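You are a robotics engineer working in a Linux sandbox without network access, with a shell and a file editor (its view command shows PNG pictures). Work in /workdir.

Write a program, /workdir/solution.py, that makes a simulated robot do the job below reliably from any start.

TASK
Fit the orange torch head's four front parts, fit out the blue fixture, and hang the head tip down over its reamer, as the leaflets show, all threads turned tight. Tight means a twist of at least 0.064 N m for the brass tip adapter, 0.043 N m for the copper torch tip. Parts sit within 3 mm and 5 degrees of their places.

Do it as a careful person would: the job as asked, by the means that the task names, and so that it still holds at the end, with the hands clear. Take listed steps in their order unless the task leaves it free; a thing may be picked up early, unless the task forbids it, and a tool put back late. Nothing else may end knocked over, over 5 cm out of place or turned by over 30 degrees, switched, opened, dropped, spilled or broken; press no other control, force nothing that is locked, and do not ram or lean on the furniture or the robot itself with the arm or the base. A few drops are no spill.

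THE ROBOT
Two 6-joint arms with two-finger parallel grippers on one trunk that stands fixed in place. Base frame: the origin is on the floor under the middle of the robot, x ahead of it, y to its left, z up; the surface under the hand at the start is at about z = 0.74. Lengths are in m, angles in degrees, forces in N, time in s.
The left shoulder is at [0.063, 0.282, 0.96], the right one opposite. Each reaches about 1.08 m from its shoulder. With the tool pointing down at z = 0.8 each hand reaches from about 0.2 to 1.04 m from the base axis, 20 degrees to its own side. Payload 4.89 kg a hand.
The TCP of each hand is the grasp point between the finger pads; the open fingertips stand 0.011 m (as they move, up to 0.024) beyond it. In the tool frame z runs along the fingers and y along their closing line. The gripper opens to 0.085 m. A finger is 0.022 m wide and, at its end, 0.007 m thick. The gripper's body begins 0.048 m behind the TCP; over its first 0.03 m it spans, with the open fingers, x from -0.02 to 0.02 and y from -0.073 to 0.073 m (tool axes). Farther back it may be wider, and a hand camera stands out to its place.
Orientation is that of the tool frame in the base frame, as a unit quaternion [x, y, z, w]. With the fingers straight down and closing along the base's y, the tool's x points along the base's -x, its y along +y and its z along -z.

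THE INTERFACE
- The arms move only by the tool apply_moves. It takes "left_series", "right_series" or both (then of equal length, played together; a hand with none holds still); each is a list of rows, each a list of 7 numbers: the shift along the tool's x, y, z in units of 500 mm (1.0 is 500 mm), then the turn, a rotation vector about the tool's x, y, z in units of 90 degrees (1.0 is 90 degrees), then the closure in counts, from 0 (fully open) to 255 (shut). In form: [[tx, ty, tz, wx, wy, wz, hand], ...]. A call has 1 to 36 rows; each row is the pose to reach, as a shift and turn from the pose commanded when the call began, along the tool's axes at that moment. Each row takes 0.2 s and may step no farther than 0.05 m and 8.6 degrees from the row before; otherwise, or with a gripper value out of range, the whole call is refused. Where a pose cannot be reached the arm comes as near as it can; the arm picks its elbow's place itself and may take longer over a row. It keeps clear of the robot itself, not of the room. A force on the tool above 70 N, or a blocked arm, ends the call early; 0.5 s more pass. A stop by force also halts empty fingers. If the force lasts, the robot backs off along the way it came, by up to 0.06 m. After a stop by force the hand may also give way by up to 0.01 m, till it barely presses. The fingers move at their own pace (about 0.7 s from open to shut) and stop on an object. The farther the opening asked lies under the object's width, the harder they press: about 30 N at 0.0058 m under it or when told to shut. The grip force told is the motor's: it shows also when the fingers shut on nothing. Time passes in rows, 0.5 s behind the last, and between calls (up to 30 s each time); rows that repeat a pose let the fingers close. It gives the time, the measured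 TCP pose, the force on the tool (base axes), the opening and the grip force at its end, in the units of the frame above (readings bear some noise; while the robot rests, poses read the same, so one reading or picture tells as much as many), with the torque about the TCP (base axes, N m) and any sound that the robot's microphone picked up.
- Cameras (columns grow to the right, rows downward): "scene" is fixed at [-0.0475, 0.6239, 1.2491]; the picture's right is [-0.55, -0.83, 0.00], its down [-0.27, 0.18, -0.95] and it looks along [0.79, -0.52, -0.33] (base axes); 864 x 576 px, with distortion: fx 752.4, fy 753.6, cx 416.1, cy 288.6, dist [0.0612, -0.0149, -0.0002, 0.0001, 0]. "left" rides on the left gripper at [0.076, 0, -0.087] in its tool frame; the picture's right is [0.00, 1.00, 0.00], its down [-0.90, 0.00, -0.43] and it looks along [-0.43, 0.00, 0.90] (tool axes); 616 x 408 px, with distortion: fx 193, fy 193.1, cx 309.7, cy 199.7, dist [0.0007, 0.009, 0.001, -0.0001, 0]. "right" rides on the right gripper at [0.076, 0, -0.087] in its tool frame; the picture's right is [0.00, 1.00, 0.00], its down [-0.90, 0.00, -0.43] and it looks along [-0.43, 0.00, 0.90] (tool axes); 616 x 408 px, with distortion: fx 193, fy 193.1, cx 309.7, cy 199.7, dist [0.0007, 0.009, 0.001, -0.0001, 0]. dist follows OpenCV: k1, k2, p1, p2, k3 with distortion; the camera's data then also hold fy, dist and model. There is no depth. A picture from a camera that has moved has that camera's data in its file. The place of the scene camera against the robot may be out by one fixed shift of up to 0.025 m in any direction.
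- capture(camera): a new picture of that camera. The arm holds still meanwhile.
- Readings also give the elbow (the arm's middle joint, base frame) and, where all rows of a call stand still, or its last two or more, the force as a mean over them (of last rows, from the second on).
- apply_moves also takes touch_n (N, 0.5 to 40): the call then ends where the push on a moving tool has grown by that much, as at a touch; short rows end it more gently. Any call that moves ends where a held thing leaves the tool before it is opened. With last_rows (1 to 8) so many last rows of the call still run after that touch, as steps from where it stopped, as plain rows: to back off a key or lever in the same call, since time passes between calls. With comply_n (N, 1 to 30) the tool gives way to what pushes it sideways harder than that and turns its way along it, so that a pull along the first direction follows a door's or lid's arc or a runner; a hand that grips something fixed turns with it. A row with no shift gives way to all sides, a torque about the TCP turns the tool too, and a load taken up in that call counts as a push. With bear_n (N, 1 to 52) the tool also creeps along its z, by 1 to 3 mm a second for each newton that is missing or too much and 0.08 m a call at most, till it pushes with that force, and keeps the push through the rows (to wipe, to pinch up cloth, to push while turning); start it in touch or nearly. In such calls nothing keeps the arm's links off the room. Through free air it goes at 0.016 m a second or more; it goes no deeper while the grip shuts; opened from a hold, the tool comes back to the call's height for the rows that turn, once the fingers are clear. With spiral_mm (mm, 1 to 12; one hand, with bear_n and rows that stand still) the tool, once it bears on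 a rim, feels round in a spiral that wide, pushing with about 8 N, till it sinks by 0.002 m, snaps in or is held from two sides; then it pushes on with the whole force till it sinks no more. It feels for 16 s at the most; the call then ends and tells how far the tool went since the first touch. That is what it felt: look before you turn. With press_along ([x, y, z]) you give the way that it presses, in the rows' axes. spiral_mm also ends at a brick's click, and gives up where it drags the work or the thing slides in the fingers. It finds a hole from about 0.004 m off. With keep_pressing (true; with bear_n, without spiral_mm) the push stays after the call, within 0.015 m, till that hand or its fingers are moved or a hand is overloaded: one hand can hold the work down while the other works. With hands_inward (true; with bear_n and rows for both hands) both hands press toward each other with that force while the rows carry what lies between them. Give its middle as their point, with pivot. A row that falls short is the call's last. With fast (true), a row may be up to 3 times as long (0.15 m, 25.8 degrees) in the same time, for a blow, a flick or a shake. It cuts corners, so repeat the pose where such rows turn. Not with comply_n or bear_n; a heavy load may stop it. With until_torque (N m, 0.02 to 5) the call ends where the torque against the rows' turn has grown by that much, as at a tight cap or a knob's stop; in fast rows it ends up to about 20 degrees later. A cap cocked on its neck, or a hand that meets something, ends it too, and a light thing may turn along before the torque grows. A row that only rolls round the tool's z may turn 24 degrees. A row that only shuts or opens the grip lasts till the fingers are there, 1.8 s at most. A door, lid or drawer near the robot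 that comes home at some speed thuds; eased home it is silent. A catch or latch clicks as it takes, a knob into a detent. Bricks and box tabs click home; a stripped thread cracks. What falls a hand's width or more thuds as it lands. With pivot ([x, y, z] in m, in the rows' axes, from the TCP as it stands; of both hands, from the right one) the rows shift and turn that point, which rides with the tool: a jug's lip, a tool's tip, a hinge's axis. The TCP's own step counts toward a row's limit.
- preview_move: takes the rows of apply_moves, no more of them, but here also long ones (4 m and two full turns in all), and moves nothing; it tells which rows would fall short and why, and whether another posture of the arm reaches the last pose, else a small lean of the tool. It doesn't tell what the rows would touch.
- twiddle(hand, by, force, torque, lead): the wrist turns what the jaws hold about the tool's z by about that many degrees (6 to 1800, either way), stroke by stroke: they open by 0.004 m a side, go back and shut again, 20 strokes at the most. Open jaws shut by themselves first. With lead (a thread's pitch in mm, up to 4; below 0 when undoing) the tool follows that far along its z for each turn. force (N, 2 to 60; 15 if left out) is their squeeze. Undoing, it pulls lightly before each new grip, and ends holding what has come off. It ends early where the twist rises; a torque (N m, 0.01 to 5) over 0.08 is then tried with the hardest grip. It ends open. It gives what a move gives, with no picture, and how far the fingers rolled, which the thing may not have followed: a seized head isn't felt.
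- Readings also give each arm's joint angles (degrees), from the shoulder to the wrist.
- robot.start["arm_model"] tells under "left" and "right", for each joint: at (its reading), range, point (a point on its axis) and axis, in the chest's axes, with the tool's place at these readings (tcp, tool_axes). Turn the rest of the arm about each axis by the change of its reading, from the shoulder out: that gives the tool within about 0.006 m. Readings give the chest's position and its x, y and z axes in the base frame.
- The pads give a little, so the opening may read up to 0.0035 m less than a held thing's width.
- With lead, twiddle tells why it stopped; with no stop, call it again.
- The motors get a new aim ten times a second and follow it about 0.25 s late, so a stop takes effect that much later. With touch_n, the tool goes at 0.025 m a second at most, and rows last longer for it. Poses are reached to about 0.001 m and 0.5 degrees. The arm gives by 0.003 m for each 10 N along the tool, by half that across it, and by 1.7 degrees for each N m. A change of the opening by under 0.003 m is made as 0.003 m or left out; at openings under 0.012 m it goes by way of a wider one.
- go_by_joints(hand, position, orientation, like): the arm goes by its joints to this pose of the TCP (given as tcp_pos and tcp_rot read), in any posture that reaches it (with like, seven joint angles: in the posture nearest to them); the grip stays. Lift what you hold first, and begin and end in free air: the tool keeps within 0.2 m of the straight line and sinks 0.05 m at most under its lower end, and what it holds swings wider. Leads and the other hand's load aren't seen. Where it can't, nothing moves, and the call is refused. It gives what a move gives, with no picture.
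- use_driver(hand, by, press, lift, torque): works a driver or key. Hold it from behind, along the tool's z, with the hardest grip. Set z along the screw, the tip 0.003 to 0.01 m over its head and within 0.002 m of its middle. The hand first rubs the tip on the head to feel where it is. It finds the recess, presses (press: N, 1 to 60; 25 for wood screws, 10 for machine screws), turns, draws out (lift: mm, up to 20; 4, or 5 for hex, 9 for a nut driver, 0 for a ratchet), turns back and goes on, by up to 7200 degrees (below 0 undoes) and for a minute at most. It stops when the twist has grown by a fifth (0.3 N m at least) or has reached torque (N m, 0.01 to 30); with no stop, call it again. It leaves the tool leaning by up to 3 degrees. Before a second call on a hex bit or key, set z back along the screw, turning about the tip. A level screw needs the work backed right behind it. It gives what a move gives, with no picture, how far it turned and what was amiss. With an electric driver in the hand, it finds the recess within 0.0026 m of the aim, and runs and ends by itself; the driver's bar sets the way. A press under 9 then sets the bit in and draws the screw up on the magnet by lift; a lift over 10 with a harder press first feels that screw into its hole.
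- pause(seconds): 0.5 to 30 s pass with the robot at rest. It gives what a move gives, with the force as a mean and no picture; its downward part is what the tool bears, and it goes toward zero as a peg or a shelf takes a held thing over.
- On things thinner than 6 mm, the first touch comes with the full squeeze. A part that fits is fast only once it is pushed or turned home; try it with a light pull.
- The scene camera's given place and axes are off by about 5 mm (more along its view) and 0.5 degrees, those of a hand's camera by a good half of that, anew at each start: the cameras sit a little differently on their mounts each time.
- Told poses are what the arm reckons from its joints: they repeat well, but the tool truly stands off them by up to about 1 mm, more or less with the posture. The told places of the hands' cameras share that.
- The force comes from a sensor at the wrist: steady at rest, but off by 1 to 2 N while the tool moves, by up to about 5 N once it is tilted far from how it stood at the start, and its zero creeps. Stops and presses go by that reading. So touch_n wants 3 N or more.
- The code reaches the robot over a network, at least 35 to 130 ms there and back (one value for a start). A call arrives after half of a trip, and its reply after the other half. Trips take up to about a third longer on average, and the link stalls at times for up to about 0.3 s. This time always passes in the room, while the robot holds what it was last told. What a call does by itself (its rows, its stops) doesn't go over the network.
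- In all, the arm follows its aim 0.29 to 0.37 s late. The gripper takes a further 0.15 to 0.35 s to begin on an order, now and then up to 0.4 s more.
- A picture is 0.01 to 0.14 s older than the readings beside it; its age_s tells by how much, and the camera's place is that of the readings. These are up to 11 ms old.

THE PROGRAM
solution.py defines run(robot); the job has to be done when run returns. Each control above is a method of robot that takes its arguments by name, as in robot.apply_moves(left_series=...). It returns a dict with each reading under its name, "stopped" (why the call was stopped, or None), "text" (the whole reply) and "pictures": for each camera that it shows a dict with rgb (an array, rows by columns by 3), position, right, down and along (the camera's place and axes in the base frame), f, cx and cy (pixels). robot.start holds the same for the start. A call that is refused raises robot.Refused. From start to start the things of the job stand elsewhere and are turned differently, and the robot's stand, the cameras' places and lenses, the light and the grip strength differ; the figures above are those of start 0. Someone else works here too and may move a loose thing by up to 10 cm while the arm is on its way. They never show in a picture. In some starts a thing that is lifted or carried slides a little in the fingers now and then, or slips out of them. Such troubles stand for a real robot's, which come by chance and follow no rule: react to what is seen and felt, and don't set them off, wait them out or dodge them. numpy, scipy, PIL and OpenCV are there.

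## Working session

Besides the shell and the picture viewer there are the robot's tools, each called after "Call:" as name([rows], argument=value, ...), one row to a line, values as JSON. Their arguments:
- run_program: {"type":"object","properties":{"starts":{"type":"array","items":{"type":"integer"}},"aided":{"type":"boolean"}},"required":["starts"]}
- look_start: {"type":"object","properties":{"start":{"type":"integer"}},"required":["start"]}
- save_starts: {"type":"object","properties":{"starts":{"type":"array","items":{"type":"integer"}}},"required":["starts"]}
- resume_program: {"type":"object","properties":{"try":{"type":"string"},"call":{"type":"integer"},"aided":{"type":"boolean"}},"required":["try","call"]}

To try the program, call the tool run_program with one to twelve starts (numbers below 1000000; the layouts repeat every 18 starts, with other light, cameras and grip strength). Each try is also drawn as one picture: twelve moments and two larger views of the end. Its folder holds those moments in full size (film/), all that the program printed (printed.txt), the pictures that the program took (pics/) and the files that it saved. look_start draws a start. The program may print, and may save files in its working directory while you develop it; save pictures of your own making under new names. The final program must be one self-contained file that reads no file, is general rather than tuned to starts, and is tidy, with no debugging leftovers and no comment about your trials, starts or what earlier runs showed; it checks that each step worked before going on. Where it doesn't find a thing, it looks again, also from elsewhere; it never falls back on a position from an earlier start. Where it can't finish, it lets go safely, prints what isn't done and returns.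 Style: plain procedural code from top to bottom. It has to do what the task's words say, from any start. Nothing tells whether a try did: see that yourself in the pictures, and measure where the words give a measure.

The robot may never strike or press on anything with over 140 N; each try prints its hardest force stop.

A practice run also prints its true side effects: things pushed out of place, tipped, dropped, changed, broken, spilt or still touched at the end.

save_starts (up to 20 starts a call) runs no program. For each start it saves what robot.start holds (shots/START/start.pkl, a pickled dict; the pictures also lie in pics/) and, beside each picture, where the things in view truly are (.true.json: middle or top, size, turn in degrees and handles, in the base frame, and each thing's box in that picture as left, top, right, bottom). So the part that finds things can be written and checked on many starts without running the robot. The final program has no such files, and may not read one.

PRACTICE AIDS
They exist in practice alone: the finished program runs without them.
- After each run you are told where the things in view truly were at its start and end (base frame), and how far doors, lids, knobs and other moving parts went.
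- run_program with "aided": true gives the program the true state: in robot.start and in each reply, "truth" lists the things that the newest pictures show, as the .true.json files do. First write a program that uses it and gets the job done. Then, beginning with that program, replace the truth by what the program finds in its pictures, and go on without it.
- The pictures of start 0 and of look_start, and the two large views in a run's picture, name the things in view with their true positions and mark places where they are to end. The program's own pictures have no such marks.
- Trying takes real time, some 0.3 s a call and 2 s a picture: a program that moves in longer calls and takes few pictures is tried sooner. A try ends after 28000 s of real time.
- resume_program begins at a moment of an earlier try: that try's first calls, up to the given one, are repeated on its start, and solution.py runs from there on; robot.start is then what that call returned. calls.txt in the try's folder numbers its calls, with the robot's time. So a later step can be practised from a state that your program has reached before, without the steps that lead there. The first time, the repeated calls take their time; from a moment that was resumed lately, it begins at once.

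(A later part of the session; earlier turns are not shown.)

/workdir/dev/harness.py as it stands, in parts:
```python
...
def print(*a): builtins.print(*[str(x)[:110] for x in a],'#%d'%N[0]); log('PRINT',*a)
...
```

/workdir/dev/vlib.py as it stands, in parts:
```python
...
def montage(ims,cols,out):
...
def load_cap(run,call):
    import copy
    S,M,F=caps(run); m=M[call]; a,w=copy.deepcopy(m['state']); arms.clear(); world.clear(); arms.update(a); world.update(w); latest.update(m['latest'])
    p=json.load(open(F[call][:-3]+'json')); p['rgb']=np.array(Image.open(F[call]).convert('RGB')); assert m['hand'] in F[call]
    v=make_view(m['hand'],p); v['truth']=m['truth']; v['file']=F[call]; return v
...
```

```bash
cd /workdir && ls runs | tail -20; ls runs/023_start47 | head; sed -n 135,200p runs/023_start47/calls.txt | cut -c1-260; grep -n "" runs/023_start47/log.txt | sed -n 1,5p | cut -c1-200
```

```text
021_start29
021_start30
021_start31
021_start32
022_start100
022_start101
022_start102
022_start103
022_start104
022_start105
022_start106
022_start107
023_start36
023_start39
023_start40
023_start41
023_start42
023_start44
023_start47
023_start55
calls.txt
film
film.png
log.txt
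pics
printed.txt
solution.py
states.pkl
135 388.5 s apply_moves
136 390.2 s apply_moves
137 390.3 s capture
138 400.0 s apply_moves
139 400.1 s capture
140 401.5 s apply_moves
141 402.4 s apply_moves
142 403.2 s apply_moves
143 405.5 s apply_moves
144 407.0 s apply_moves
145 407.1 s capture
146 409.0 s apply_moves
147 414.3 s apply_moves
148 414.4 s capture
149 416.8 s apply_moves
150 419.3 s apply_moves
151 420.6 s apply_moves
152 422.3 s apply_moves
153 426.2 s apply_moves
154 426.3 s capture
155 427.7 s apply_moves
156 429.9 s apply_moves
157 431.4 s apply_moves
158 431.5 s capture
159 433.2 s apply_moves
160 437.0 s apply_moves
161 437.1 s capture
162 438.8 s apply_moves
163 444.8 s apply_moves
164 450.7 s apply_moves
165 451.9 s apply_moves
166 453.6 s apply_moves
167 454.9 s apply_moves
168 455.0 s capture
169 457.0 s apply_moves
170 457.9 s apply_moves
171 463.9 s apply_moves
172 466.8 s apply_moves
173 469.1 s apply_moves
174 469.1 s capture
175 473.9 s apply_moves
176 474.0 s capture
177 478.6 s apply_moves
178 478.7 s capture
179 483.3 s apply_moves
180 483.4 s capture
181 494.7 s apply_moves
182 495.8 s apply_moves
183 495.9 s capture
184 501.2 s apply_moves
185 501.3 s capture
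186 506.5 s apply_moves
187 506.6 s capture
188 516.6 s apply_moves
189 518.7 s apply_moves
190 518.8 s capture
191 523.3 s apply_moves
192 523.4 s capture
193 528.2 s apply_moves
194 528.3 s capture
195 537.1 s apply_moves
196 538.1 s apply_moves
197 546.0 s apply_moves
198 546.8 s apply_moves
199 551.4 s apply_moves
200 551.5 s capture
1:   #1 t1  l n1 [0.5756, 0.3658, 1.1203] F[0.4, 0.2, -0.5] w85.2 g0 
2:   #2 t2  r n1 [0.5891, -0.1244, 1.1204] F[-0.1, 0.3, -0.6] w85.2 g0 
3:  fixture left 2 share 0.55 [725.2 183.2 740. ] yaw 0.26 
4:  fixture left 2 share 0.20 [725.9 -98.9 740. ] yaw 0.09 
5:   #3 t7  r n15 [0.3999, -0.5199, 1.1196] F[0.3, 0.3, -0.6] w85.2 g0 
```

```bash
cd /workdir && cat dev/harness.py && cat dev/load.py && cat dev/show.py
```

```text
# ======== DEV HARNESS ========
import pickle, copy, time, builtins, traceback, glob
np.set_printoptions(suppress=True, linewidth=200, precision=4)
LOG=open('log.txt','w'); T0=time.time()
def log(*a): builtins.print(*a,file=LOG,flush=True)
def print(*a): builtins.print(*[str(x)[:110] for x in a],'#%d'%N[0]); log('PRINT',*a)
N=[0]; STATES={}; META={}; TRUTH=[]
KIND={'reamer':'reamer','head rest':'rest','small oil flask':'flask','yellow spatter cup':'spatter cup','silver reserve nozzle':'reserve','orange torch head':'head','brass spray cup':'spray cup','brass tip adapter':'adapter','white gas diffuser':'diffuser','copper torch tip':'tip','copper torch nozzle':'nozzle'}
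class Proxy:
    def __init__(s,r): s.r=r; s.start=r.start; s.Refused=r.Refused
    def __getattr__(s,name):
        def call(**k):
            try: r=getattr(s.r,name)(**k)
            except s.Refused as e: log('   REFUSED',name,e); raise
            N[0]+=1
            if name=='capture':
                h=k['camera']; TRUTH[:]=r.get('truth') or []
                META[N[0]]={'hand':h,'latest':{a:b for a,b in latest.items() if a not in('pictures','arm_model','truth')},'truth':list(TRUTH),'state':copy.deepcopy((arms,world))}
                log('   #%d capture %s'%(N[0],h)); return r
            h=k.get('hand') or ('right' if 'right_series' in k else 'left')
            ex=[l for l in r['text'].split('\n') if not l.startswith(('left_','right_','chest','time_s','left joints','right joints'))]
            ex=' | '.join(l.replace('the force on the tool changed by as much as was asked','TOUCH').split('; the commanded pose')[0][:200] for l in ex)
            o={a:b for a,b in k.items() if not a.endswith('series') and a!='hand'}
            log('   #%d t%.0f %s%s %s n%d %s F%s w%.1f g%.0f %s'%(N[0],r['time_s'],'' if name=='apply_moves' else name,o or '',h[0],len(k.get(h+'_series',[])),r[h+'_tcp_pos'],r[h+'_contact_force'],r[h+'_width']*1000,r[h+'_grasp_force'],ex))
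            return r
        return call
def mm(v): return (np.asarray(v)*1000).round(1)
def where(kind,F):
    if F is None: return 'None'
    c=middle_of('head' if kind=='torch' else kind,F); s='%s tilt %.1f az %.0f'%(mm(c),tilt_of(F),np.degrees(np.arctan2(F[1,2],F[0,2])))
    ts=[t for t in TRUTH if KIND.get(t['name'])==kind.replace('torch','head')]
    if ts:
        t=min(ts,key=lambda t:np.linalg.norm(t['centre']-c)); s+=' ERR %s true tilt %s'%(mm(c-t['centre']),t['tilt'])
    return s
def save(): pickle.dump((STATES,META),open('states.pkl','wb'))
def wrap(name,before=None,after=None):
    f=globals()[name]
    def g(*a,**k):
        if before: before(*a,**k)
        t=time.process_time(); r=f(*a,**k)
        if after: after(r,*a,**k)
        if name in('sightings','choose_grasp','find_way','table_goal') and time.process_time()-t>10: log('  SLOW',name,round(time.process_time()-t))
        return r
    globals()[name]=g
def mark(robot,part):
    STATES[N[0]]=copy.deepcopy((arms,world,{a:b for a,b in latest.items() if a not in('pictures','truth')})); save(); log('MARK',part['kind'],N[0],'real %d'%(time.time()-T0))
LAST={}
def gripstr(G): return '%s lean %.1f side %.1f'%(mm(G[:3,3]),np.degrees(np.arctan2(-G[0,2],-G[2,2])),np.degrees(np.arcsin(np.clip(G[1,2],-1,1))))
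wrap('fit',mark)
wrap('fit_part',None,lambda r,*a,**k:LAST.setdefault('fits',[]).append(r))
wrap('resting_fit',None,lambda r,v,kind,F,slack=0:slack==0.0025 and log('  pregrasp',kind,'like %.2f'%r[1],'moved',mm(r[0][:3,3]-F[:3,3]),where(kind,r[0])))
wrap('fit_fixture',None,lambda r,h,v,F,*a,**k:log('  fixture',h,len(v),'share %.2f'%r[1],mm(r[0][:3,3]),'yaw %.2f'%np.degrees(r[0][1,0]),mm(difference(np.eye(4),arms[h]['correction'])) if k.get('calibrate',True) else ''))
wrap('sightings',None,lambda r,v,p,*a,**k:log('  sight',p['kind'],len(v),'; '.join('%.2f %s'%(s,where(p['kind'],F).split(' ERR')[0]) for F,s in r[:2])))
wrap('inspect',None,lambda r,rb,p,f:log('  inspected',p['kind'],r,where(p['kind'],p['frame'])))
wrap('choose_grasp',None,lambda r,p,f:log('  NOGRASP',p['kind']) if r is None else log('  grasp',p['kind'],r['purpose'],r['hand'],'cost %.1f room %s'%(r['cost'],r['room']),gripstr(r['grip'])))
wrap('check_grip',lambda v,p,**k:LAST.update(g=p['grip'],fits=[]),lambda r,v,p,**k:log('  inhand',p['kind'],gripstr(LAST['g']),'->',gripstr(p['grip']),'shares %.2f %.2f'%(LAST['fits'][0][1],max(f[1] for f in LAST['fits'][1:])),where(p['kind'],held_frame(p['hand']))))
wrap('seat_in_view',None,lambda r,v,p:log('  seat',p['kind'],mm(r-seat_of(p)[:3,3]),'share %.2f'%LAST['fits'][-1][1]))
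wrap('feel_in',lambda rb,p,s,n:LAST.update(seat=s,part=p),lambda r,rb,p,s,n:LAST.pop('seat'))
wrap('lower',None,lambda r,rb,h,*a:'seat' in LAST and arms[h]['load'] and log('  peck',LAST['part']['kind'],mm(lower_end(LAST['part']['kind'],held_frame(h))-lower_end(LAST['part']['kind'],LAST['seat']))))
wrap('check_seat',None,lambda r,rb,p:log('  seated',p['kind'],'share %.2f'%LAST['fits'][-1][1],mm(p['frame'][:3,3]-seat_of(p)[:3,3]),where(p['kind'],p['frame'])))
wrap('check_neighbours',lambda v,p:LAST.update(n=[q['frame'] is None for q in world['parts']]),lambda r,v,p:[log('  GONE',q['kind']) for q,w in zip(world['parts'],LAST['n']) if q['frame'] is None and not w])
real_run=run
def run(robot):
    global prepare,survey
    if RESUME:
        a,w,l=pickle.load(open('/workdir/runs/%s/states.pkl'%RESUME[0],'rb'))[0][RESUME[1]]
        arms.update(a); world.update(w); latest.update(l); N[0]=RESUME[1]
        for p,(kind,seat,depth,home,step,push) in zip(world['steps'],JOB): p.update(push=push,seat=np.array(seat)*MM,depth=depth*MM,home=home*MM,step=step*MM)
        prepare=survey=lambda r:None
    try: real_run(Proxy(robot))
    except Exception: log(traceback.format_exc()); builtins.print(traceback.format_exc()[-600:])
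    finally: save(); log('END real %d'%(time.time()-T0))
import glob
for f in sorted(glob.glob('/workdir/src/*.py')): exec(compile(open(f).read(),f,'exec'))
exec(open('/workdir/dev/vlib.py').read())
exec(open('/workdir/dev/load.py').read())
# show.py run:word:index ...
ims=[]
for a in sys.argv[1:]:
    run,w,i=a.split(':'); w=w.replace('_',' '); c=calls_before(run,w)[int(i)]; v=load_cap(run,c); k=w.split(' ',1)[1]
    if 'inhand' in w: p=arms[v['hand']]['load']; ims.append(overlay(v,k,held_frame(v['hand']),300,label='before')); check_grip(v,p); F=held_frame(v['hand'])
    else:
        p=min((p for p in world['steps'] if p['kind']==k and p['frame'] is not None),key=lambda p:math.dist(p['frame'][:3,3],tool_pose(v['hand'])[:3,3])); F=resting_fit([unexplained(v,part_solids(p))],k,p['frame'],.0025)[0]
    ims.append(overlay(v,k,F,300,label=a))
montage(ims,4,'/workdir/v/a.png')
```

```bash
cd /workdir && awk '/MARK diffuser 152/{f=1} f{print} /#232 /{exit}' runs/023_start47/log.txt | cut -c1-230
```

```text
MARK diffuser 152 real 471
  grasp diffuser seat left cost 1.4 room 0.02 [ 0.   0.  29.3] lean -0.0 side 0.0
   #153 t426  l n6 [0.55, 0.0052, 0.82] F[0.4, -0.7, 0.0] w39.6 g0 
   #154 capture left
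  pregrasp diffuser like 0.69 moved [-0.6  0.3 -0. ] [549.3   5.5 751. ] tilt 0.0 az -110 ERR [ 0.3  0.5 -0. ] true tilt 0
   #155 t428  l n3 [0.5493, 0.0059, 0.7993] F[0.3, 0.1, 0.9] w39.6 g0 
   #156 t430 {'touch_n': 6} l n8 [0.5497, 0.0051, 0.7695] F[0.2, -0.3, 1.0] w39.6 g0 
   #157 t431  l n1 [0.5497, 0.0051, 0.7694] F[-0.2, -0.4, 1.1] w19.6 g27 
   #158 capture left
   #159 t433  l n5 [0.5494, 0.0053, 0.8045] F[0.0, -0.5, 0.0] w19.6 g27 
   #160 t437  l n12 [0.7254, 0.1856, 1.033] F[0.0, -0.6, 0.4] w19.6 g27 
   #161 capture left
  inhand diffuser [ 0.4  0.2 29.4] lean -0.1 side -0.0 -> [ 0.3  0.4 29.3] lean -0.2 side -0.0 shares 0.75 0.76 [ 724.8  185.9 1014.7] tilt 0.3 az -22 ERR [-0.2  0.9 -0.3] true tilt 0
  seat diffuser [0.9 0.5 0. ] share 0.80
   #162 t439  l n4 [0.7259, 0.1856, 1.0086] F[-0.1, -0.6, 0.3] w19.6 g26 
   #163 t445 {'touch_n': 8} l n27 [0.7259, 0.1854, 0.987] F[-0.3, -0.2, 0.8] w19.6 g27 
   #164 t451 {'touch_n': 8} l n27 [0.7258, 0.185, 0.9727] F[-0.1, -0.3, 1.6] w19.6 g27 stopped in row 26 (left hand): TOUCH
  peck diffuser [-0.1 -0.6  1.4]
   #165 t452  l n1 [0.7258, 0.185, 0.9727] F[0.0, -0.2, 0.7] w31.6 g0 
   #166 t454  l n5 [0.7263, 0.1856, 1.022] F[0.0, -0.1, -0.1] w31.6 g0 
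   #167 t455  l n3 [0.7252, 0.1849, 1.0198] F[0.2, -0.3, 0.3] w31.6 g0 
   #168 capture left
  seated diffuser share 0.83 [0.8 0.1 1.4] [725.3 185.3 954.4] tilt 0.3 az 134 ERR [0.3 0.3 0.4] true tilt 0
   #169 t457  l n3 [0.7247, 0.1857, 1.0065] F[0.1, -0.3, 0.6] w15.6 g0 
   #170 t458 {'touch_n': 8} l n1 [0.7254, 0.1848, 1.0064] F[0.2, 0.0, 0.4] w15.6 g0 
   #171 t464 {'touch_n': 4} l n36 [0.7254, 0.1849, 0.9892] F[-0.1, -0.2, 1.6] w15.6 g0 stopped in row 27 (left hand): TOUCH
   #172 t467 {'bear_n': 22} l n10 [0.7255, 0.1843, 0.9879] F[-2.9, 0.4, 21.9] w16.3 g2 heard: snap
   #173 t469  l n5 [0.7259, 0.185, 1.0316] F[-0.1, -0.6, -0.5] w15.6 g0 heard: thud
   #174 capture left
   #175 t474  l n19 [0.7172, 0.1448, 1.0156] F[-0.1, 0.0, 0.3] w15.6 g0 
   #176 capture left
   #177 t479  l n18 [0.7669, 0.1851, 1.0154] F[0.1, 0.1, 0.5] w15.6 g0 
   #178 capture left
   #179 t483  l n18 [0.7186, 0.2262, 1.0163] F[0.3, -0.5, 0.6] w15.6 g0 
   #180 capture left
PRINT diffuser: it is not on its seat
MARK diffuser 180 real 522
   #181 t495  l n36 [0.7354, 0.2449, 0.9689] F[-0.5, 0.8, 0.8] w15.6 g0 
   #182 t496  l n2 [0.7357, 0.246, 0.9056] F[-0.3, 0.6, 0.5] w15.6 g0 
   #183 capture left
   #184 t501  l n21 [0.8016, 0.1841, 0.9295] F[0.3, -0.1, 0.1] w15.6 g0 
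   #185 capture left
   #186 t506  l n21 [0.7361, 0.126, 0.9054] F[0.7, -1.1, -0.4] w15.6 g0 
   #187 capture left
  sight diffuser 3 0.38 [712.4 362.2 749.9] tilt 90.0 az -174; 0.35 [733.1 308.8 750. ] tilt 90.0 az -171
   #188 t517  l n36 [0.7063, 0.3275, 1.0662] F[0.0, -0.2, -0.1] w15.6 g0 
   #189 t519  l n7 [0.7047, 0.3284, 0.8185] F[-1.0, -0.3, 10.8] w15.6 g0 
   #190 capture left
   #191 t523  l n19 [0.7292, 0.3616, 0.8196] F[0.3, -0.8, 0.6] w12.7 g0 
   #192 capture left
   #193 t528  l n20 [0.7062, 0.397, 0.8166] F[0.6, -1.0, 0.2] w12.7 g0 
   #194 capture left
  sight diffuser 3 0.27 [707.8 387.5 749.8] tilt 90.0 az 5; 0.16 [710.  346.6 750.2] tilt 90.0 az -84
   #195 t537  l n36 [0.7267, 0.2746, 0.8446] F[-0.1, -0.1, 1.0] w12.7 g0 
   #196 t538  l n1 [0.7269, 0.2746, 0.831] F[-0.3, 0.6, 2.7] w12.7 g0 stops so far: 1, the hardest at 70 N | stopped in row 1 (left hand): the force on the tool passed its limit at 70 N (the readings are from after the stop)
   #197 t546  l n36 [0.7063, 0.3972, 0.8446] F[0.3, -1.1, 0.5] w12.7 g0 stops so far: 1, the hardest at 70 N
   #198 t547  l n1 [0.7067, 0.3974, 0.8161] F[0.6, -0.8, 0.8] w12.7 g0 stops so far: 1, the hardest at 70 N
   #199 t551  l n19 [0.7504, 0.3082, 0.8227] F[0.8, -1.1, 1.3] w12.7 g0 stops so far: 1, the hardest at 70 N
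   #200 capture left
   #201 t558  l n27 [0.7129, 0.3376, 0.8163] F[0.8, -0.6, 0.7] w12.7 g0 stops so far: 1, the hardest at 70 N
   #202 capture left
  sight diffuser 2 0.22 [724.5 316.  749.9] tilt 90.0 az -170; 0.17 [736.8 284.3 750. ] tilt 90.0 az 81
   #203 t567  l n36 [0.7704, 0.3177, 0.9259] F[0.2, 0.1, 0.2] w12.7 g0 stops so far: 1, the hardest at 70 N
   #204 t568  l n3 [0.7709, 0.3171, 0.8339] F[0.2, 0.1, 0.6] w12.7 g0 stops so far: 1, the hardest at 70 N
   #205 capture left
   #206 t573  l n18 [0.812, 0.3526, 0.8335] F[0.7, -0.8, 1.1] w12.7 g0 stops so far: 1, the hardest at 70 N
   #207 capture left
   #208 t577  l n18 [0.772, 0.3876, 0.834] F[0.4, -1.0, 0.3] w12.7 g0 stops so far: 1, the hardest at 70 N
   #209 capture left
  sight diffuser 3 0.14 [787.7 376.3 768. ] tilt 90.0 az -65; 0.13 [787.6 338.  768. ] tilt 90.0 az -6
   #210 t586  l n36 [0.6758, 0.3106, 0.827] F[0.7, -0.8, 0.6] w12.7 g0 stops so far: 1, the hardest at 70 N
   #211 t587  l n1 [0.6758, 0.3105, 0.7891] F[0.3, -1.2, 0.4] w12.7 g0 stops so far: 1, the hardest at 70 N
   #212 capture left
   #213 t592  l n22 [0.7578, 0.3613, 0.8349] F[0.5, -0.6, 0.3] w12.7 g0 stops so far: 1, the hardest at 70 N
   #214 capture left
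   #215 t597  l n19 [0.7013, 0.4276, 0.8197] F[-0.1, -0.2, 1.2] w12.7 g0 stops so far: 1, the hardest at 70 N
   #216 capture left
  sight diffuser 3 0.37 [714.3 385.5 750. ] tilt 90.0 az 99; 0.27 [696.3 335.6 750. ] tilt 90.0 az -171
  inspected diffuser True [714.3 385.5 750. ] tilt 90.0 az 99 ERR [  3.3 -20.5  -4. ] true tilt 101
  grasp diffuser stand left cost 8.9 room 0.02 [12.3  0.  27.7] lean 60.0 side -0.0
   #217 t601  l n5 [0.7087, 0.4231, 0.8108] F[-0.6, 0.5, 0.5] w40.0 g0 stops so far: 1, the hardest at 70 N
   #218 capture left
  pregrasp diffuser like 0.51 moved [-0.3  0.7 -0. ] [714.1 386.1 750. ] tilt 90.0 az 98 ERR [  3.1 -19.9  -4. ] true tilt 101
   #219 t602  l n3 [0.7091, 0.4142, 0.7937] F[-0.2, 0.5, 0.7] w40.0 g0 stops so far: 1, the hardest at 70 N
   #220 t603 {'touch_n': 8} l n1 [0.7099, 0.4134, 0.7937] F[-0.4, 0.4, 0.8] w40.0 g0 stops so far: 1, the hardest at 70 N
   #221 t606 {'touch_n': 6} l n8 [0.7124, 0.4001, 0.7677] F[-0.1, 0.2, 0.8] w40.0 g0 stops so far: 1, the hardest at 70 N
   #222 t607  l n1 [0.7125, 0.4006, 0.7677] F[0.0, 1.9, 0.9] w20.4 g27 stops so far: 1, the hardest at 70 N
   #223 capture left
   #224 t609  l n6 [0.7124, 0.3992, 0.8025] F[-0.1, -0.5, -3.7] w19.9 g27 stops so far: 1, the hardest at 70 N
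   #225 t611  l n36 [0.7113, 0.4002, 1.0268] F[-0.8, 0.1, 0.5] w0.0 g22 stops so far: 1, the hardest at 70 N | stopped in row 6 (left hand): the held thing left the tool
PRINT diffuser: stopped in row 6 (left hand): the held thing left the tool; the commanded pose is now the measured one
   #226 t613 pause{'seconds': 1.0} l n0 [0.7114, 0.4002, 1.0267] F[-0.2, 0.6, 0.1] w0.0 g22 stops so far: 1, the hardest at 70 N
MARK diffuser 226 real 621
   #227 t620  l n28 [0.7115, 0.3544, 0.9293] F[0.1, -5.8, 31.8] w72.0 g7 stops so far: 1, the hardest at 70 N
   #228 capture left
   #229 t624  l n16 [0.7446, 0.3899, 0.9315] F[0.9, 0.9, 66.1] w72.0 g7 stops so far: 1, the hardest at 70 N
   #230 capture left
   #231 t625  l n16 [0.7431, 0.3941, 0.9345] F[-0.1, -0.6, 8.4] w66.0 g0 stops so far: 2, the hardest at 73 N | stopped in row 4 (left hand): the force on the tool passed its limit at 73 N (the readings are from after the stop)
   #232 t627  l n3 [0.7441, 0.3901, 0.9268] F[0.1, -0.2, 0.3] w14.4 g0 heard: thud | stops so far: 2, the hardest at 73 N
```

```bash
cd /workdir && ls runs/023_start47/pics | sed -n 1,400p | grep png | tr '\n' ' ' | cut -c1-1500; cat dev/vlib.py | head -60
```

```text
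000_left.png 000_right.png 000_scene.png 006_left.png 009_left.png 013_right.png 015_right.png 018_right.png 020_right.png 023_right.png 025_right.png 028_right.png 030_right.png 033_right.png 038_left.png 040_left.png 043_left.png 046_left.png 048_left.png 051_left.png 053_left.png 056_left.png 058_left.png 061_left.png 064_left.png 066_left.png 069_left.png 071_left.png 079_left.png 082_left.png 089_left.png 091_left.png 093_left.png 096_left.png 098_left.png 100_left.png 103_left.png 108_left.png 110_left.png 113_left.png 119_left.png 122_left.png 126_left.png 130_left.png 155_left.png 164_left.png 167_left.png 173_left.png 176_left.png 183_left.png 187_left.png 190_left.png 198_left.png 205_left.png 207_left.png 209_left.png 211_left.png 215_left.png 217_left.png 219_left.png 222_left.png 225_left.png 227_left.png 234_left.png 236_left.png 239_left.png 241_left.png 243_left.png 247_left.png 249_left.png 251_left.png 253_left.png 258_left.png 264_left.png 266_left.png 270_left.png 273_left.png 275_left.png 278_left.png 280_left.png 282_left.png 284_left.png 286_left.png 289_left.png 291_left.png 294_left.png 296_left.png 298_left.png 300_left.png 303_left.png 305_left.png 307_left.png 309_left.png 311_left.png 313_left.png 315_left.png 319_left.png 321_left.png 323_left.png 326_left.png 328_left.png 331_left.png 333_left.png 335_left.png 337_left.png 339_left.png 342_left.png 345_left.png 347_left.png 350_left.png 352_left.png 354_left.png 356_left.png 358_left.png 361_lef
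import pickle,sys,time,glob,json
from PIL import Image, ImageDraw
np.set_printoptions(suppress=True,linewidth=200,precision=4)
def load_start(s):
    d=pickle.load(open(f'/workdir/shots/{s}/start.pkl','rb')); latest.update(d); learn_arms(d); return d
def load_views(run):
    V=[]
    for p in pickle.load(open(f'/workdir/runs/{run}/shots.pkl','rb')):
        if p['hand']!='scene':
            h=p['hand']; latest[h+'_width']=p['width']; latest[h+'_tcp_pos']=p['tool'][:3,3]; latest[h+'_tcp_rot']=Rotation.from_matrix(p['tool'][:3,:3]).as_quat()
        v=make_view(p['hand'],p); v['tag']=p['tag']; v['truth']=p['truth']; v['tool']=p.get('tool'); V.append(v)
    return V
def plane_pic(v,origin,ex,ey,xr,yr,ppm,gain=1.0,grid=10):
    xs=np.arange(xr[0],xr[1],1/ppm); ys=np.arange(yr[1],yr[0],-1/ppm)
    P=np.array(origin)+(xs[None,:,None]*ex+ys[:,None,None]*ey)*MM
    px=project(v,P).astype(np.float32)
    im=cv2.remap(v['smooth'],px,None,cv2.INTER_CUBIC)
    im=Image.fromarray(np.clip(im*gain,0,255).astype(np.uint8)); d=ImageDraw.Draw(im)
    for x in range(int(np.ceil(xr[0]/grid))*grid,int(xr[1]),grid):
        u=(x-xr[0])*ppm; d.line([(u,0),(u,5)],fill=(0,255,0)); d.text((u-6,6),str(x),fill=(255,255,0))
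        for y in range(int(np.ceil(yr[0]/grid))*grid,int(yr[1]),grid):
            w=(yr[1]-y)*ppm; d.point([(u,w),(u+1,w),(u-1,w),(u,w+1),(u,w-1)],fill=(0,255,0))
    for y in range(int(np.ceil(yr[0]/grid))*grid,int(yr[1]),grid):
        w=(yr[1]-y)*ppm; d.text((1,w-5),str(y),fill=(255,255,0))
    return im
def montage(ims,cols,out):
    rows=[ims[i:i+cols] for i in range(0,len(ims),cols)]
    m=Image.new('RGB',(max(sum(i.width for i in r) for r in rows),sum(max(i.height for i in r) for r in rows)))
    y=0
    for r in rows:
        x=0
        for i in r: m.paste(i,(x,y)); x+=i.width
        y+=max(i.height for i in r)
    m.save(out); print(m.size)
KIND={'reamer':'reamer','head rest':'rest','small oil flask':'flask','yellow spatter cup':'spatter cup','silver reserve nozzle':'reserve','orange torch head':'head','brass spray cup':'spray cup','brass tip adapter':'adapter','white gas diffuser':'diffuser','copper torch tip':'tip','copper torch nozzle':'nozzle'}
def overlay(v,kind,F,size=300,gain=1.3,pad=10,label=None,dots=True):
    px,n=edge_pixels(v,F,visible_outline(v,kind,F,()))
    al=project(v,into_base(F,rims_of(kind)[:,:3])); al=al[al[:,0]>-500]
    if len(al)==0: al=np.array([[0,0],[616,408.]])
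    al=np.clip(al,0,[616,408]); c=(al.min(0)+al.max(0))/2; half=(al.max(0)-al.min(0)).max()/2+pad; s=size/(2*half)
    M=np.array([[s,0,-s*(c[0]-half)],[0,s,-s*(c[1]-half)]])
    im=cv2.warpAffine(np.clip(v['smooth']*gain,0,255).astype(np.uint8),M,(size,size),flags=cv2.INTER_CUBIC)
    for u in (px@M[:,:2].T+M[:,2])[:9999*dots]: cv2.circle(im,tuple(np.round(u).astype(int).tolist()),int(size>250),(0,255,0),-1)
    im=Image.fromarray(im)
    if label: ImageDraw.Draw(im).text((3,3),label,fill=(255,255,0))
    return im
def truth_frame(t):
    k=KIND[t['name']]
    R=turn(UP,t['yaw']+(90 if k=='spatter cup' else 0))
    return pose(np.array(t['centre'])-R[:,2]*length_of(k)/2,R)
def true_holder(s):
    return np.array(HOLDERS[s%18])
RUNS={s:('012' if s in(8,14) else '013')+'_start%d'%s for s in (2,4,5,7,8,11,12,13,14,15)}
import os
RUNS2={102:'014_start2',104:'014_start4',112:'014_start12'}
def load_survey(s):
    RUNS={**globals()['RUNS'],**RUNS2}
    d,T=pickle.load(open(f'/workdir/runs/{RUNS[s]}/start.pkl','rb')); latest.update(d); learn_arms(d)
    V0=[make_view(h,d['pictures'][h]) for h in HANDS]; V=load_views(RUNS[s])
    c=f'/workdir/runs/{RUNS[s]}/cal.pkl'
```

```bash
cd /workdir && cat > /tmp/s1.py <<'E'
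exec(open('/workdir/dev/load.py').read())
ims=[]
for c in (168,174,176,183):
    v=load_cap('023_start47',c); ims.append(Image.fromarray(np.clip(v['smooth']*1.2,0,255).astype(np.uint8)))
    M=pickle.load(open('/workdir/runs/023_start47/states.pkl','rb'))[1][c]
    print(c,[(t['name'],t['centre'],t['tilt']) for t in M['truth'] if t['name'] in ('orange torch head','white gas diffuser','brass tip adapter')])
montage(ims,2,'/workdir/v/a.png')
E
python3 /tmp/s1.py
```

```text
168 [('orange torch head', [0.725, 0.185, 0.853], 0), ('brass tip adapter', [0.725, 0.185, 0.958], 0), ('white gas diffuser', [0.725, 0.185, 0.954], 0)]
174 [('orange torch head', [0.721, 0.307, 0.773], 101), ('brass tip adapter', [0.706, 0.409, 0.753], 101), ('white gas diffuser', [0.707, 0.405, 0.754], 101)]
176 [('orange torch head', [0.721, 0.307, 0.773], 101), ('brass tip adapter', [0.706, 0.409, 0.753], 101), ('white gas diffuser', [0.707, 0.405, 0.754], 101)]
183 [('orange torch head', [0.721, 0.307, 0.773], 101), ('brass tip adapter', [0.706, 0.409, 0.753], 101), ('white gas diffuser', [0.707, 0.405, 0.754], 101)]
(1232, 816)
```

View /workdir/v/a.png

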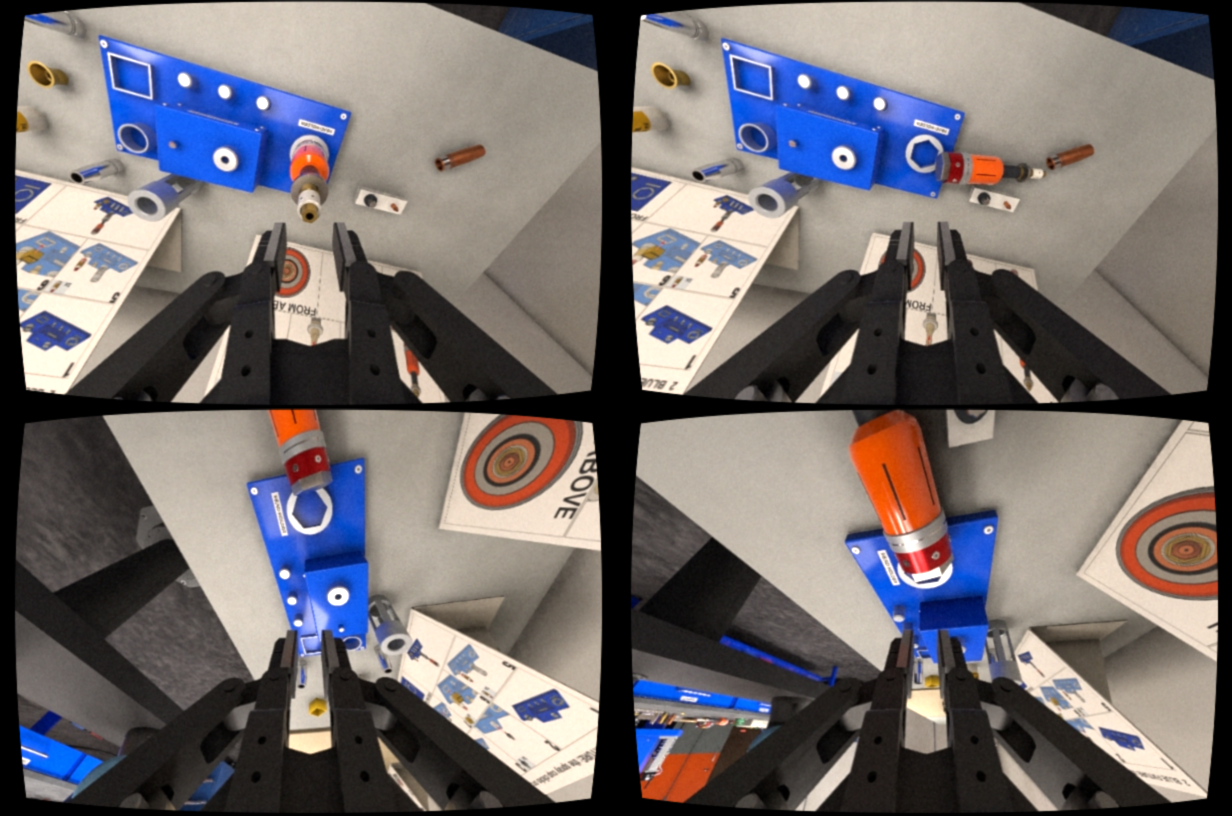

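```bash
cd /workdir && sed -n 1,110p src/b_shapes.py
```

```text
# ---------------------------------------------------------------- the fixture (mm, from the head holder's foot on the table)

PLATE = (-85, 85, -335, 50, 16)
BLOCK = (-20, 75, -227, -77, 70)
SPINDLE = (25, -120, 86.5)
STUD = (25, -197, 81.5)
RING = (47, -285, 38)
FRAME = (-43, -287, 26)
PEGS = [(-60, -90, 39), (-60, -147, 39), (-60, -204, 39)]
HOLDER = (0, 0, 27.7)
TRAY = (39, 71, 115, 215, 18)
SOCKETS = {"head": (0, 0, 16), "torch": (0, 0, 16), "tip": (55, 190, 12), "reamer": (55, 140, 4)}


def circle(middle, radius, count=24):
    """Points of a level circle and its tangents, anticlockwise; a negative radius runs clockwise."""
    angles = np.arange(count) * 2 * np.pi / count
    spokes = np.c_[np.cos(angles), np.sin(angles), np.zeros(count)]
    return np.c_[(middle + abs(radius) * spokes) * MM, np.sign(radius) * np.cross(UP, spokes)]


def segment(start, end, count):
    start, along = np.asarray(start, float), np.subtract(end, start)
    edges = np.empty((count, 6))
    edges[:, :3] = (start + along * (np.arange(count)[:, None] + 1) / (count + 1)) * MM
    edges[:, 3:] = along / math.hypot(*along)
    return edges


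def polygon(corners, count=6):
    return np.vstack([segment(a, b, count) for a, b in zip(corners, np.roll(corners, -1, 0))])


def oblong(middle, half_x, half_y):
    return middle + np.array([[1, 1, 0], [-1, 1, 0], [-1, -1, 0], [1, -1, 0]]) * [half_x, half_y, 0]


def hexagon(middle, across_flats):
    return circle(middle, across_flats / np.sqrt(3), 6)[:, :3] / MM


# All these edges have bare metal or table on their left and blue paint or shade on their right.
FIXTURE_EDGES = np.vstack([
    circle(HOLDER, 34.1), polygon(hexagon(HOLDER, 46.7)[::-1], 3), circle(SPINDLE, -6, 12), circle(SPINDLE, 18.1),
    circle(STUD, 4.9, 8), circle(RING, 23.1), circle(RING, -19.6), *[circle(peg, 8.15, 12) for peg in PEGS],
    polygon(oblong(FRAME, 23.6, 28.65)), polygon(oblong(FRAME, 20.7, 25.7)[::-1]),
    polygon(oblong((-47, 0, 16.7), 5.25, 31.2), 4), polygon(oblong((0, -142.5, 14.6), 84.5, 192.1)[::-1], 16)])


# ---------------------------------------------------------------- the parts

# Each part is a stack of sections along its own z, in mm: from, to, radius there and there,
# colour, and number of flats (with flats, the radius is that of the circle which touches them).
SECTIONS = {
    "head": [(0, 12, 22.8, 22.8, "plain", 6), (12, 34, 27, 27, "plain", 0), (34, 50, 28, 28, "plain", 0),
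             (50, 107, 26, 26, "copper", 0), (107, 118, 26, 17.6, "copper", 0), (118, 155, 12, 12, "dark", 0),
             (155, 160, 12.6, 12.6, "brass", 0), (160, 165, 12.1, 12.1, "dark", 0), (165, 171, 19, 19, "plain", 0),
             (171, 186, 10, 10, "brass", 0), (186, 194, 2.7, 2.7, "brass", 0)],
    "adapter": [(0, 32, 6, 6, "brass", 6)],
    "diffuser": [(0, 22, 10, 10, "plain", 0)],
    "tip": [(0, 7, 2.7, 2.7, "copper", 0), (7, 22.2, 4.7, 4.7, "copper", 6), (22.2, 29, 4.3, 2.3, "copper", 0)],
    "nozzle": [(0, 11, 13, 13, "plain", 0), (11, 46, 13.4, 13.4, "copper", 0), (46, 72, 13.4, 11.5, "copper", 0)],
    "reamer": [(0, 14, 5, 5, "plain", 0), (14, 21.7, 12.4, 12.4, "dark", 0), (21.7, 37.4, 6.6, 6.6, "plain", 0)],
    "rest": [(0, 20, 26, 26, "plain", 0), (20, 85.5, 25, 25, "open", 0), (85.5, 120, 25.9, 25.9, "plain", 0)],
    "spray cup": [(0, 14, 10.9, 10.9, "brass", 0), (14, 26, 10.9, 17, "brass", 0)],
    "flask": [(0, 70, 19, 19, "plain", 0), (70, 78, 19, 10.4, "plain", 0), (78, 93, 10.8, 10.8, "red", 0)],
    "spatter cup": [(0, 34, 20, 20, "brass", 4)],
    "reserve": [(0, 46, 13.4, 13.4, "plain", 0), (46, 72, 13.4, 11.5, "plain", 0)],
}
SECTIONS["torch"] = SECTIONS["head"][:-2] + [(z0 + 171, z1 + 171, *rest) for z0, z1, *rest in SECTIONS["nozzle"]]
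# The mouths of the bores: height and radius.
MOUTHS = {"adapter": [(0, 3), (32, 3)], "diffuser": [(0, 7.25), (22, 7.25)], "nozzle": [(0, 10.5), (72, 8.25)],
          "rest": [(0, 20), (120, 15.8)], "spray cup": [(0, 5.5), (26, 13.9)], "spatter cup": [(34, 17.5)],
          "reserve": [(0, 10.5), (72, 8.25)]}
STREAKED = {"reserve": (0, 72, 12.7), "rest": (20, 85, 25)}
GROOVES = 16.7
CUP_STRETCH = 5
HEAVY = ("head", "torch")
HELD_BY_RIM = ("spray cup",)
# Heights on each part's axis at which it is easiest to tell from the table.
MARKS = {"head": (80, 137, 58, 102), "adapter": (16, 4, 28), "diffuser": (11, 2, 20), "tip": (15, 8, 23), "nozzle": (40, 14, 68),
         "reamer": (18,), "rest": (55, 100, 10), "spray cup": (13, 3, 23), "flask": (86, 8, 40), "spatter cup": (17,),
         "reserve": (36, 5, 20, 52, 67), "torch": (80, 137, 58, 102)}
LYING_TILTS = {"head": [92], "torch": [92], "reamer": [90, 110, 63], "spray cup": [77]}
HUES = {"red": 2, "copper": 36, "brass": 74}
COLOURS = ["plain", "dark", *HUES]


def length_of(kind):
    return SECTIONS[kind][-1][1] * MM


def middle_of(kind, frame):
    return into_base(frame, UP * length_of(kind) / 2)


def radii_of(kind, heights):
    """A part's radius at these heights on its axis, all in mm."""
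    knots = np.array([knot for z0, z1, r0, r1, *_ in SECTIONS[kind] for knot in ((z0, r0), (z1, r1))])
    return np.interp(heights, *knots.T, 0, 0)


def corners_of(z, radius, flats):
    middle = np.array([0, 0, z])
    return hexagon(middle, 2 * radius) if flats == 6 else oblong(middle, radius, radius + CUP_STRETCH)


def rim(z, radius, flats):
```

```bash
cd /workdir && for d in runs/0{18,19,20,21,22,23}_*; do [ -f $d/log.txt ] && awk -v d=$d '/^MARK/{k=$2} k=="diffuser" && /bear_n/{print d, $0}' $d/log.txt; done | cut -c1-170
```

```text
runs/018_start1    #125 t353 {'bear_n': 22} l n10 [0.6752, 0.1351, 0.9884] F[-2.2, -0.1, 22.4] w16.0 g2 heard: snap
runs/018_start12    #147 t428 {'bear_n': 22} l n10 [0.7763, 0.1361, 0.9883] F[-2.0, 0.6, 22.4] w16.0 g1 heard: snap
runs/018_start13    #132 t389 {'bear_n': 22} l n10 [0.6755, 0.2347, 0.9876] F[-1.8, 1.0, 21.0] w16.5 g2 heard: snap
runs/018_start15    #176 t417 {'bear_n': 22} l n10 [0.6254, 0.0351, 0.9884] F[-0.7, 0.2, 21.9] w14.7 g2 heard: snap
runs/018_start4    #157 t457 {'bear_n': 22} l n10 [0.5755, 0.1352, 0.9883] F[-2.0, -1.4, 23.3] w13.2 g9 heard: snap
runs/018_start5    #119 t351 {'bear_n': 22} l n10 [0.6753, 0.0846, 0.9879] F[-1.8, 0.0, 21.7] w15.9 g2 heard: snap
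runs/018_start6    #132 t389 {'bear_n': 22} l n10 [0.6265, 0.2348, 0.9884] F[-4.0, 0.8, 23.1] w15.6 g1 heard: snap
runs/018_start8    #118 t358 {'bear_n': 22} l n10 [0.4251, 0.185, 0.9873] F[-2.8, 0.1, 22.6] w16.1 g1 heard: snap
runs/020_start20    #139 t426 {'bear_n': 22} r n10 [0.7255, 0.0351, 0.988] F[-2.7, -0.7, 22.1] w16.5 g1 heard: snap
runs/020_start25    #95 t312 {'bear_n': 22} l n10 [0.6263, 0.1353, 0.9876] F[-3.1, 1.3, 23.3] w16.0 g1 heard: snap
runs/020_start27    #139 t402 {'bear_n': 22} l n10 [0.7761, 0.1345, 0.9876] F[-2.8, 2.3, 21.5] w16.1 g4 heard: snap
runs/020_start28    #136 t370 {'bear_n': 22} l n10 [0.6757, 0.2351, 0.9878] F[-2.8, -0.2, 21.4] w16.5 g1 heard: snap
runs/020_start30    #121 t384 {'bear_n': 22} l n10 [0.7752, 0.1346, 0.9883] F[-2.4, 1.1, 22.5] w16.3 g2 heard: snap
runs/020_start34    #113 t327 {'bear_n': 22} l n10 [0.7251, 0.0853, 0.9871] F[-3.1, 2.2, 23.0] w16.8 g2 heard: snap
runs/020_start35    #128 t367 {'bear_n': 22} l n10 [0.7259, 0.1347, 0.9884] F[-2.6, 1.0, 22.8] w15.7 g1 heard: snap
runs/020_start37    #147 t388 {'bear_n': 22} l n10 [0.6755, 0.1357, 0.9878] F[-2.0, -0.9, 22.1] w16.1 g1 heard: snap
runs/021_start21    #127 t383 {'bear_n': 22} l n10 [0.726, 0.1342, 0.9878] F[-4.4, 0.9, 22.5] w14.3 g1 heard: snap
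runs/021_start22    #244 t691 {'bear_n': 22} l n10 [0.576, 0.1345, 0.9876] F[-2.2, 0.7, 22.3] w16.0 g2 heard: snap | stops so far: 7, the hardest at 86 N
runs/021_start25    #116 t355 {'bear_n': 22} l n10 [0.626, 0.1355, 0.9874] F[-2.9, 1.1, 21.5] w15.7 g1 heard: snap
runs/021_start28    #112 t321 {'bear_n': 22} l n10 [0.6765, 0.235, 0.9878] F[-3.0, 0.1, 21.3] w16.8 g2 heard: snap
runs/021_start29    #159 t428 {'bear_n': 22} l n10 [0.7249, 0.1856, 0.9876] F[-2.4, -0.4, 21.6] w16.1 g2 heard: snap
runs/021_start30    #138 t428 {'bear_n': 22} l n10 [0.7756, 0.1357, 0.9884] F[-1.8, 0.7, 22.3] w16.0 g2 heard: snap
runs/021_start31    #137 t387 {'bear_n': 22} l n10 [0.6752, 0.2348, 0.9873] F[-2.0, 2.6, 21.2] w16.1 g2 heard: snap
runs/021_start32    #111 t355 {'bear_n': 22} l n10 [0.7754, 0.1345, 0.9881] F[-2.9, 1.3, 21.8] w16.1 g1 heard: snap
runs/022_start100    #90 t280 {'bear_n': 22} l n10 [0.6749, 0.2351, 0.9885] F[-2.1, 0.4, 21.5] w16.1 g2 heard: snap
runs/022_start101    #134 t402 {'bear_n': 22} l n10 [0.7254, 0.1845, 0.9879] F[-3.2, 0.6, 21.8] w16.0 g2 heard: snap
runs/022_start102    #111 t359 {'bear_n': 22} l n10 [0.7745, 0.1344, 0.987] F[0.0, 1.0, 21.5] w16.4 g2 heard: snap
runs/022_start103    #140 t401 {'bear_n': 22} l n10 [0.6751, 0.2352, 0.9879] F[-2.6, 0.3, 20.6] w15.6 g1 heard: snap
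runs/022_start104    #112 t371 {'bear_n': 22} l n10 [0.7753, 0.1344, 0.9877] F[-1.7, 0.7, 21.8] w16.0 g1 heard: snap
runs/022_start105    #105 t335 {'bear_n': 22} l n10 [0.6252, 0.0347, 0.9882] F[-1.6, 1.0, 21.1] w16.1 g1 heard: snap
runs/022_start106    #88 t285 {'bear_n': 22} l n10 [0.7247, 0.0849, 0.9878] F[-2.8, 0.1, 21.1] w17.2 g1 heard: snap
runs/022_start107    #105 t350 {'bear_n': 22} l n10 [0.7261, 0.1348, 0.9871] F[-1.9, 1.1, 21.9] w16.1 g1 heard: snap
runs/023_start36    #93 t287 {'bear_n': 22} l n10 [0.776, 0.1869, 0.9877] F[-2.5, 0.0, 21.8] w16.1 g1 heard: snap
runs/023_start39    #91 t294 {'bear_n': 22} l n10 [0.7242, 0.1345, 0.9877] F[-2.5, 0.2, 21.3] w16.1 g2 heard: snap
runs/023_start40    #199 t567 {'bear_n': 22} l n10 [0.5749, 0.1352, 0.9877] F[-0.9, 0.3, 21.6] w16.4 g2 heard: snap
runs/023_start41    #236 t607 {'bear_n': 22} l n10 [0.6755, 0.0852, 0.9876] F[-2.6, 0.5, 21.4] w16.3 g3 
runs/023_start41    #237 t610 {'bear_n': 32} l n10 [0.6756, 0.0849, 0.9878] F[-3.0, 2.0, 34.5] w13.7 g3 
runs/023_start42    #178 t515 {'bear_n': 22} l n10 [0.6264, 0.2349, 0.9882] F[-2.4, 0.5, 21.9] w15.1 g2 heard: snap
runs/023_start44    #157 t413 {'bear_n': 22} l n10 [0.4256, 0.1848, 0.9877] F[-3.1, 0.3, 22.5] w16.7 g3 heard: snap
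runs/023_start47    #172 t467 {'bear_n': 22} l n10 [0.7255, 0.1843, 0.9879] F[-2.9, 0.4, 21.9] w16.3 g2 heard: snap
runs/023_start55    #142 t429 {'bear_n': 22} l n10 [0.6771, 0.1354, 0.9884] F[-2.4, 1.2, 23.2] w15.9 g2 heard: snap
```

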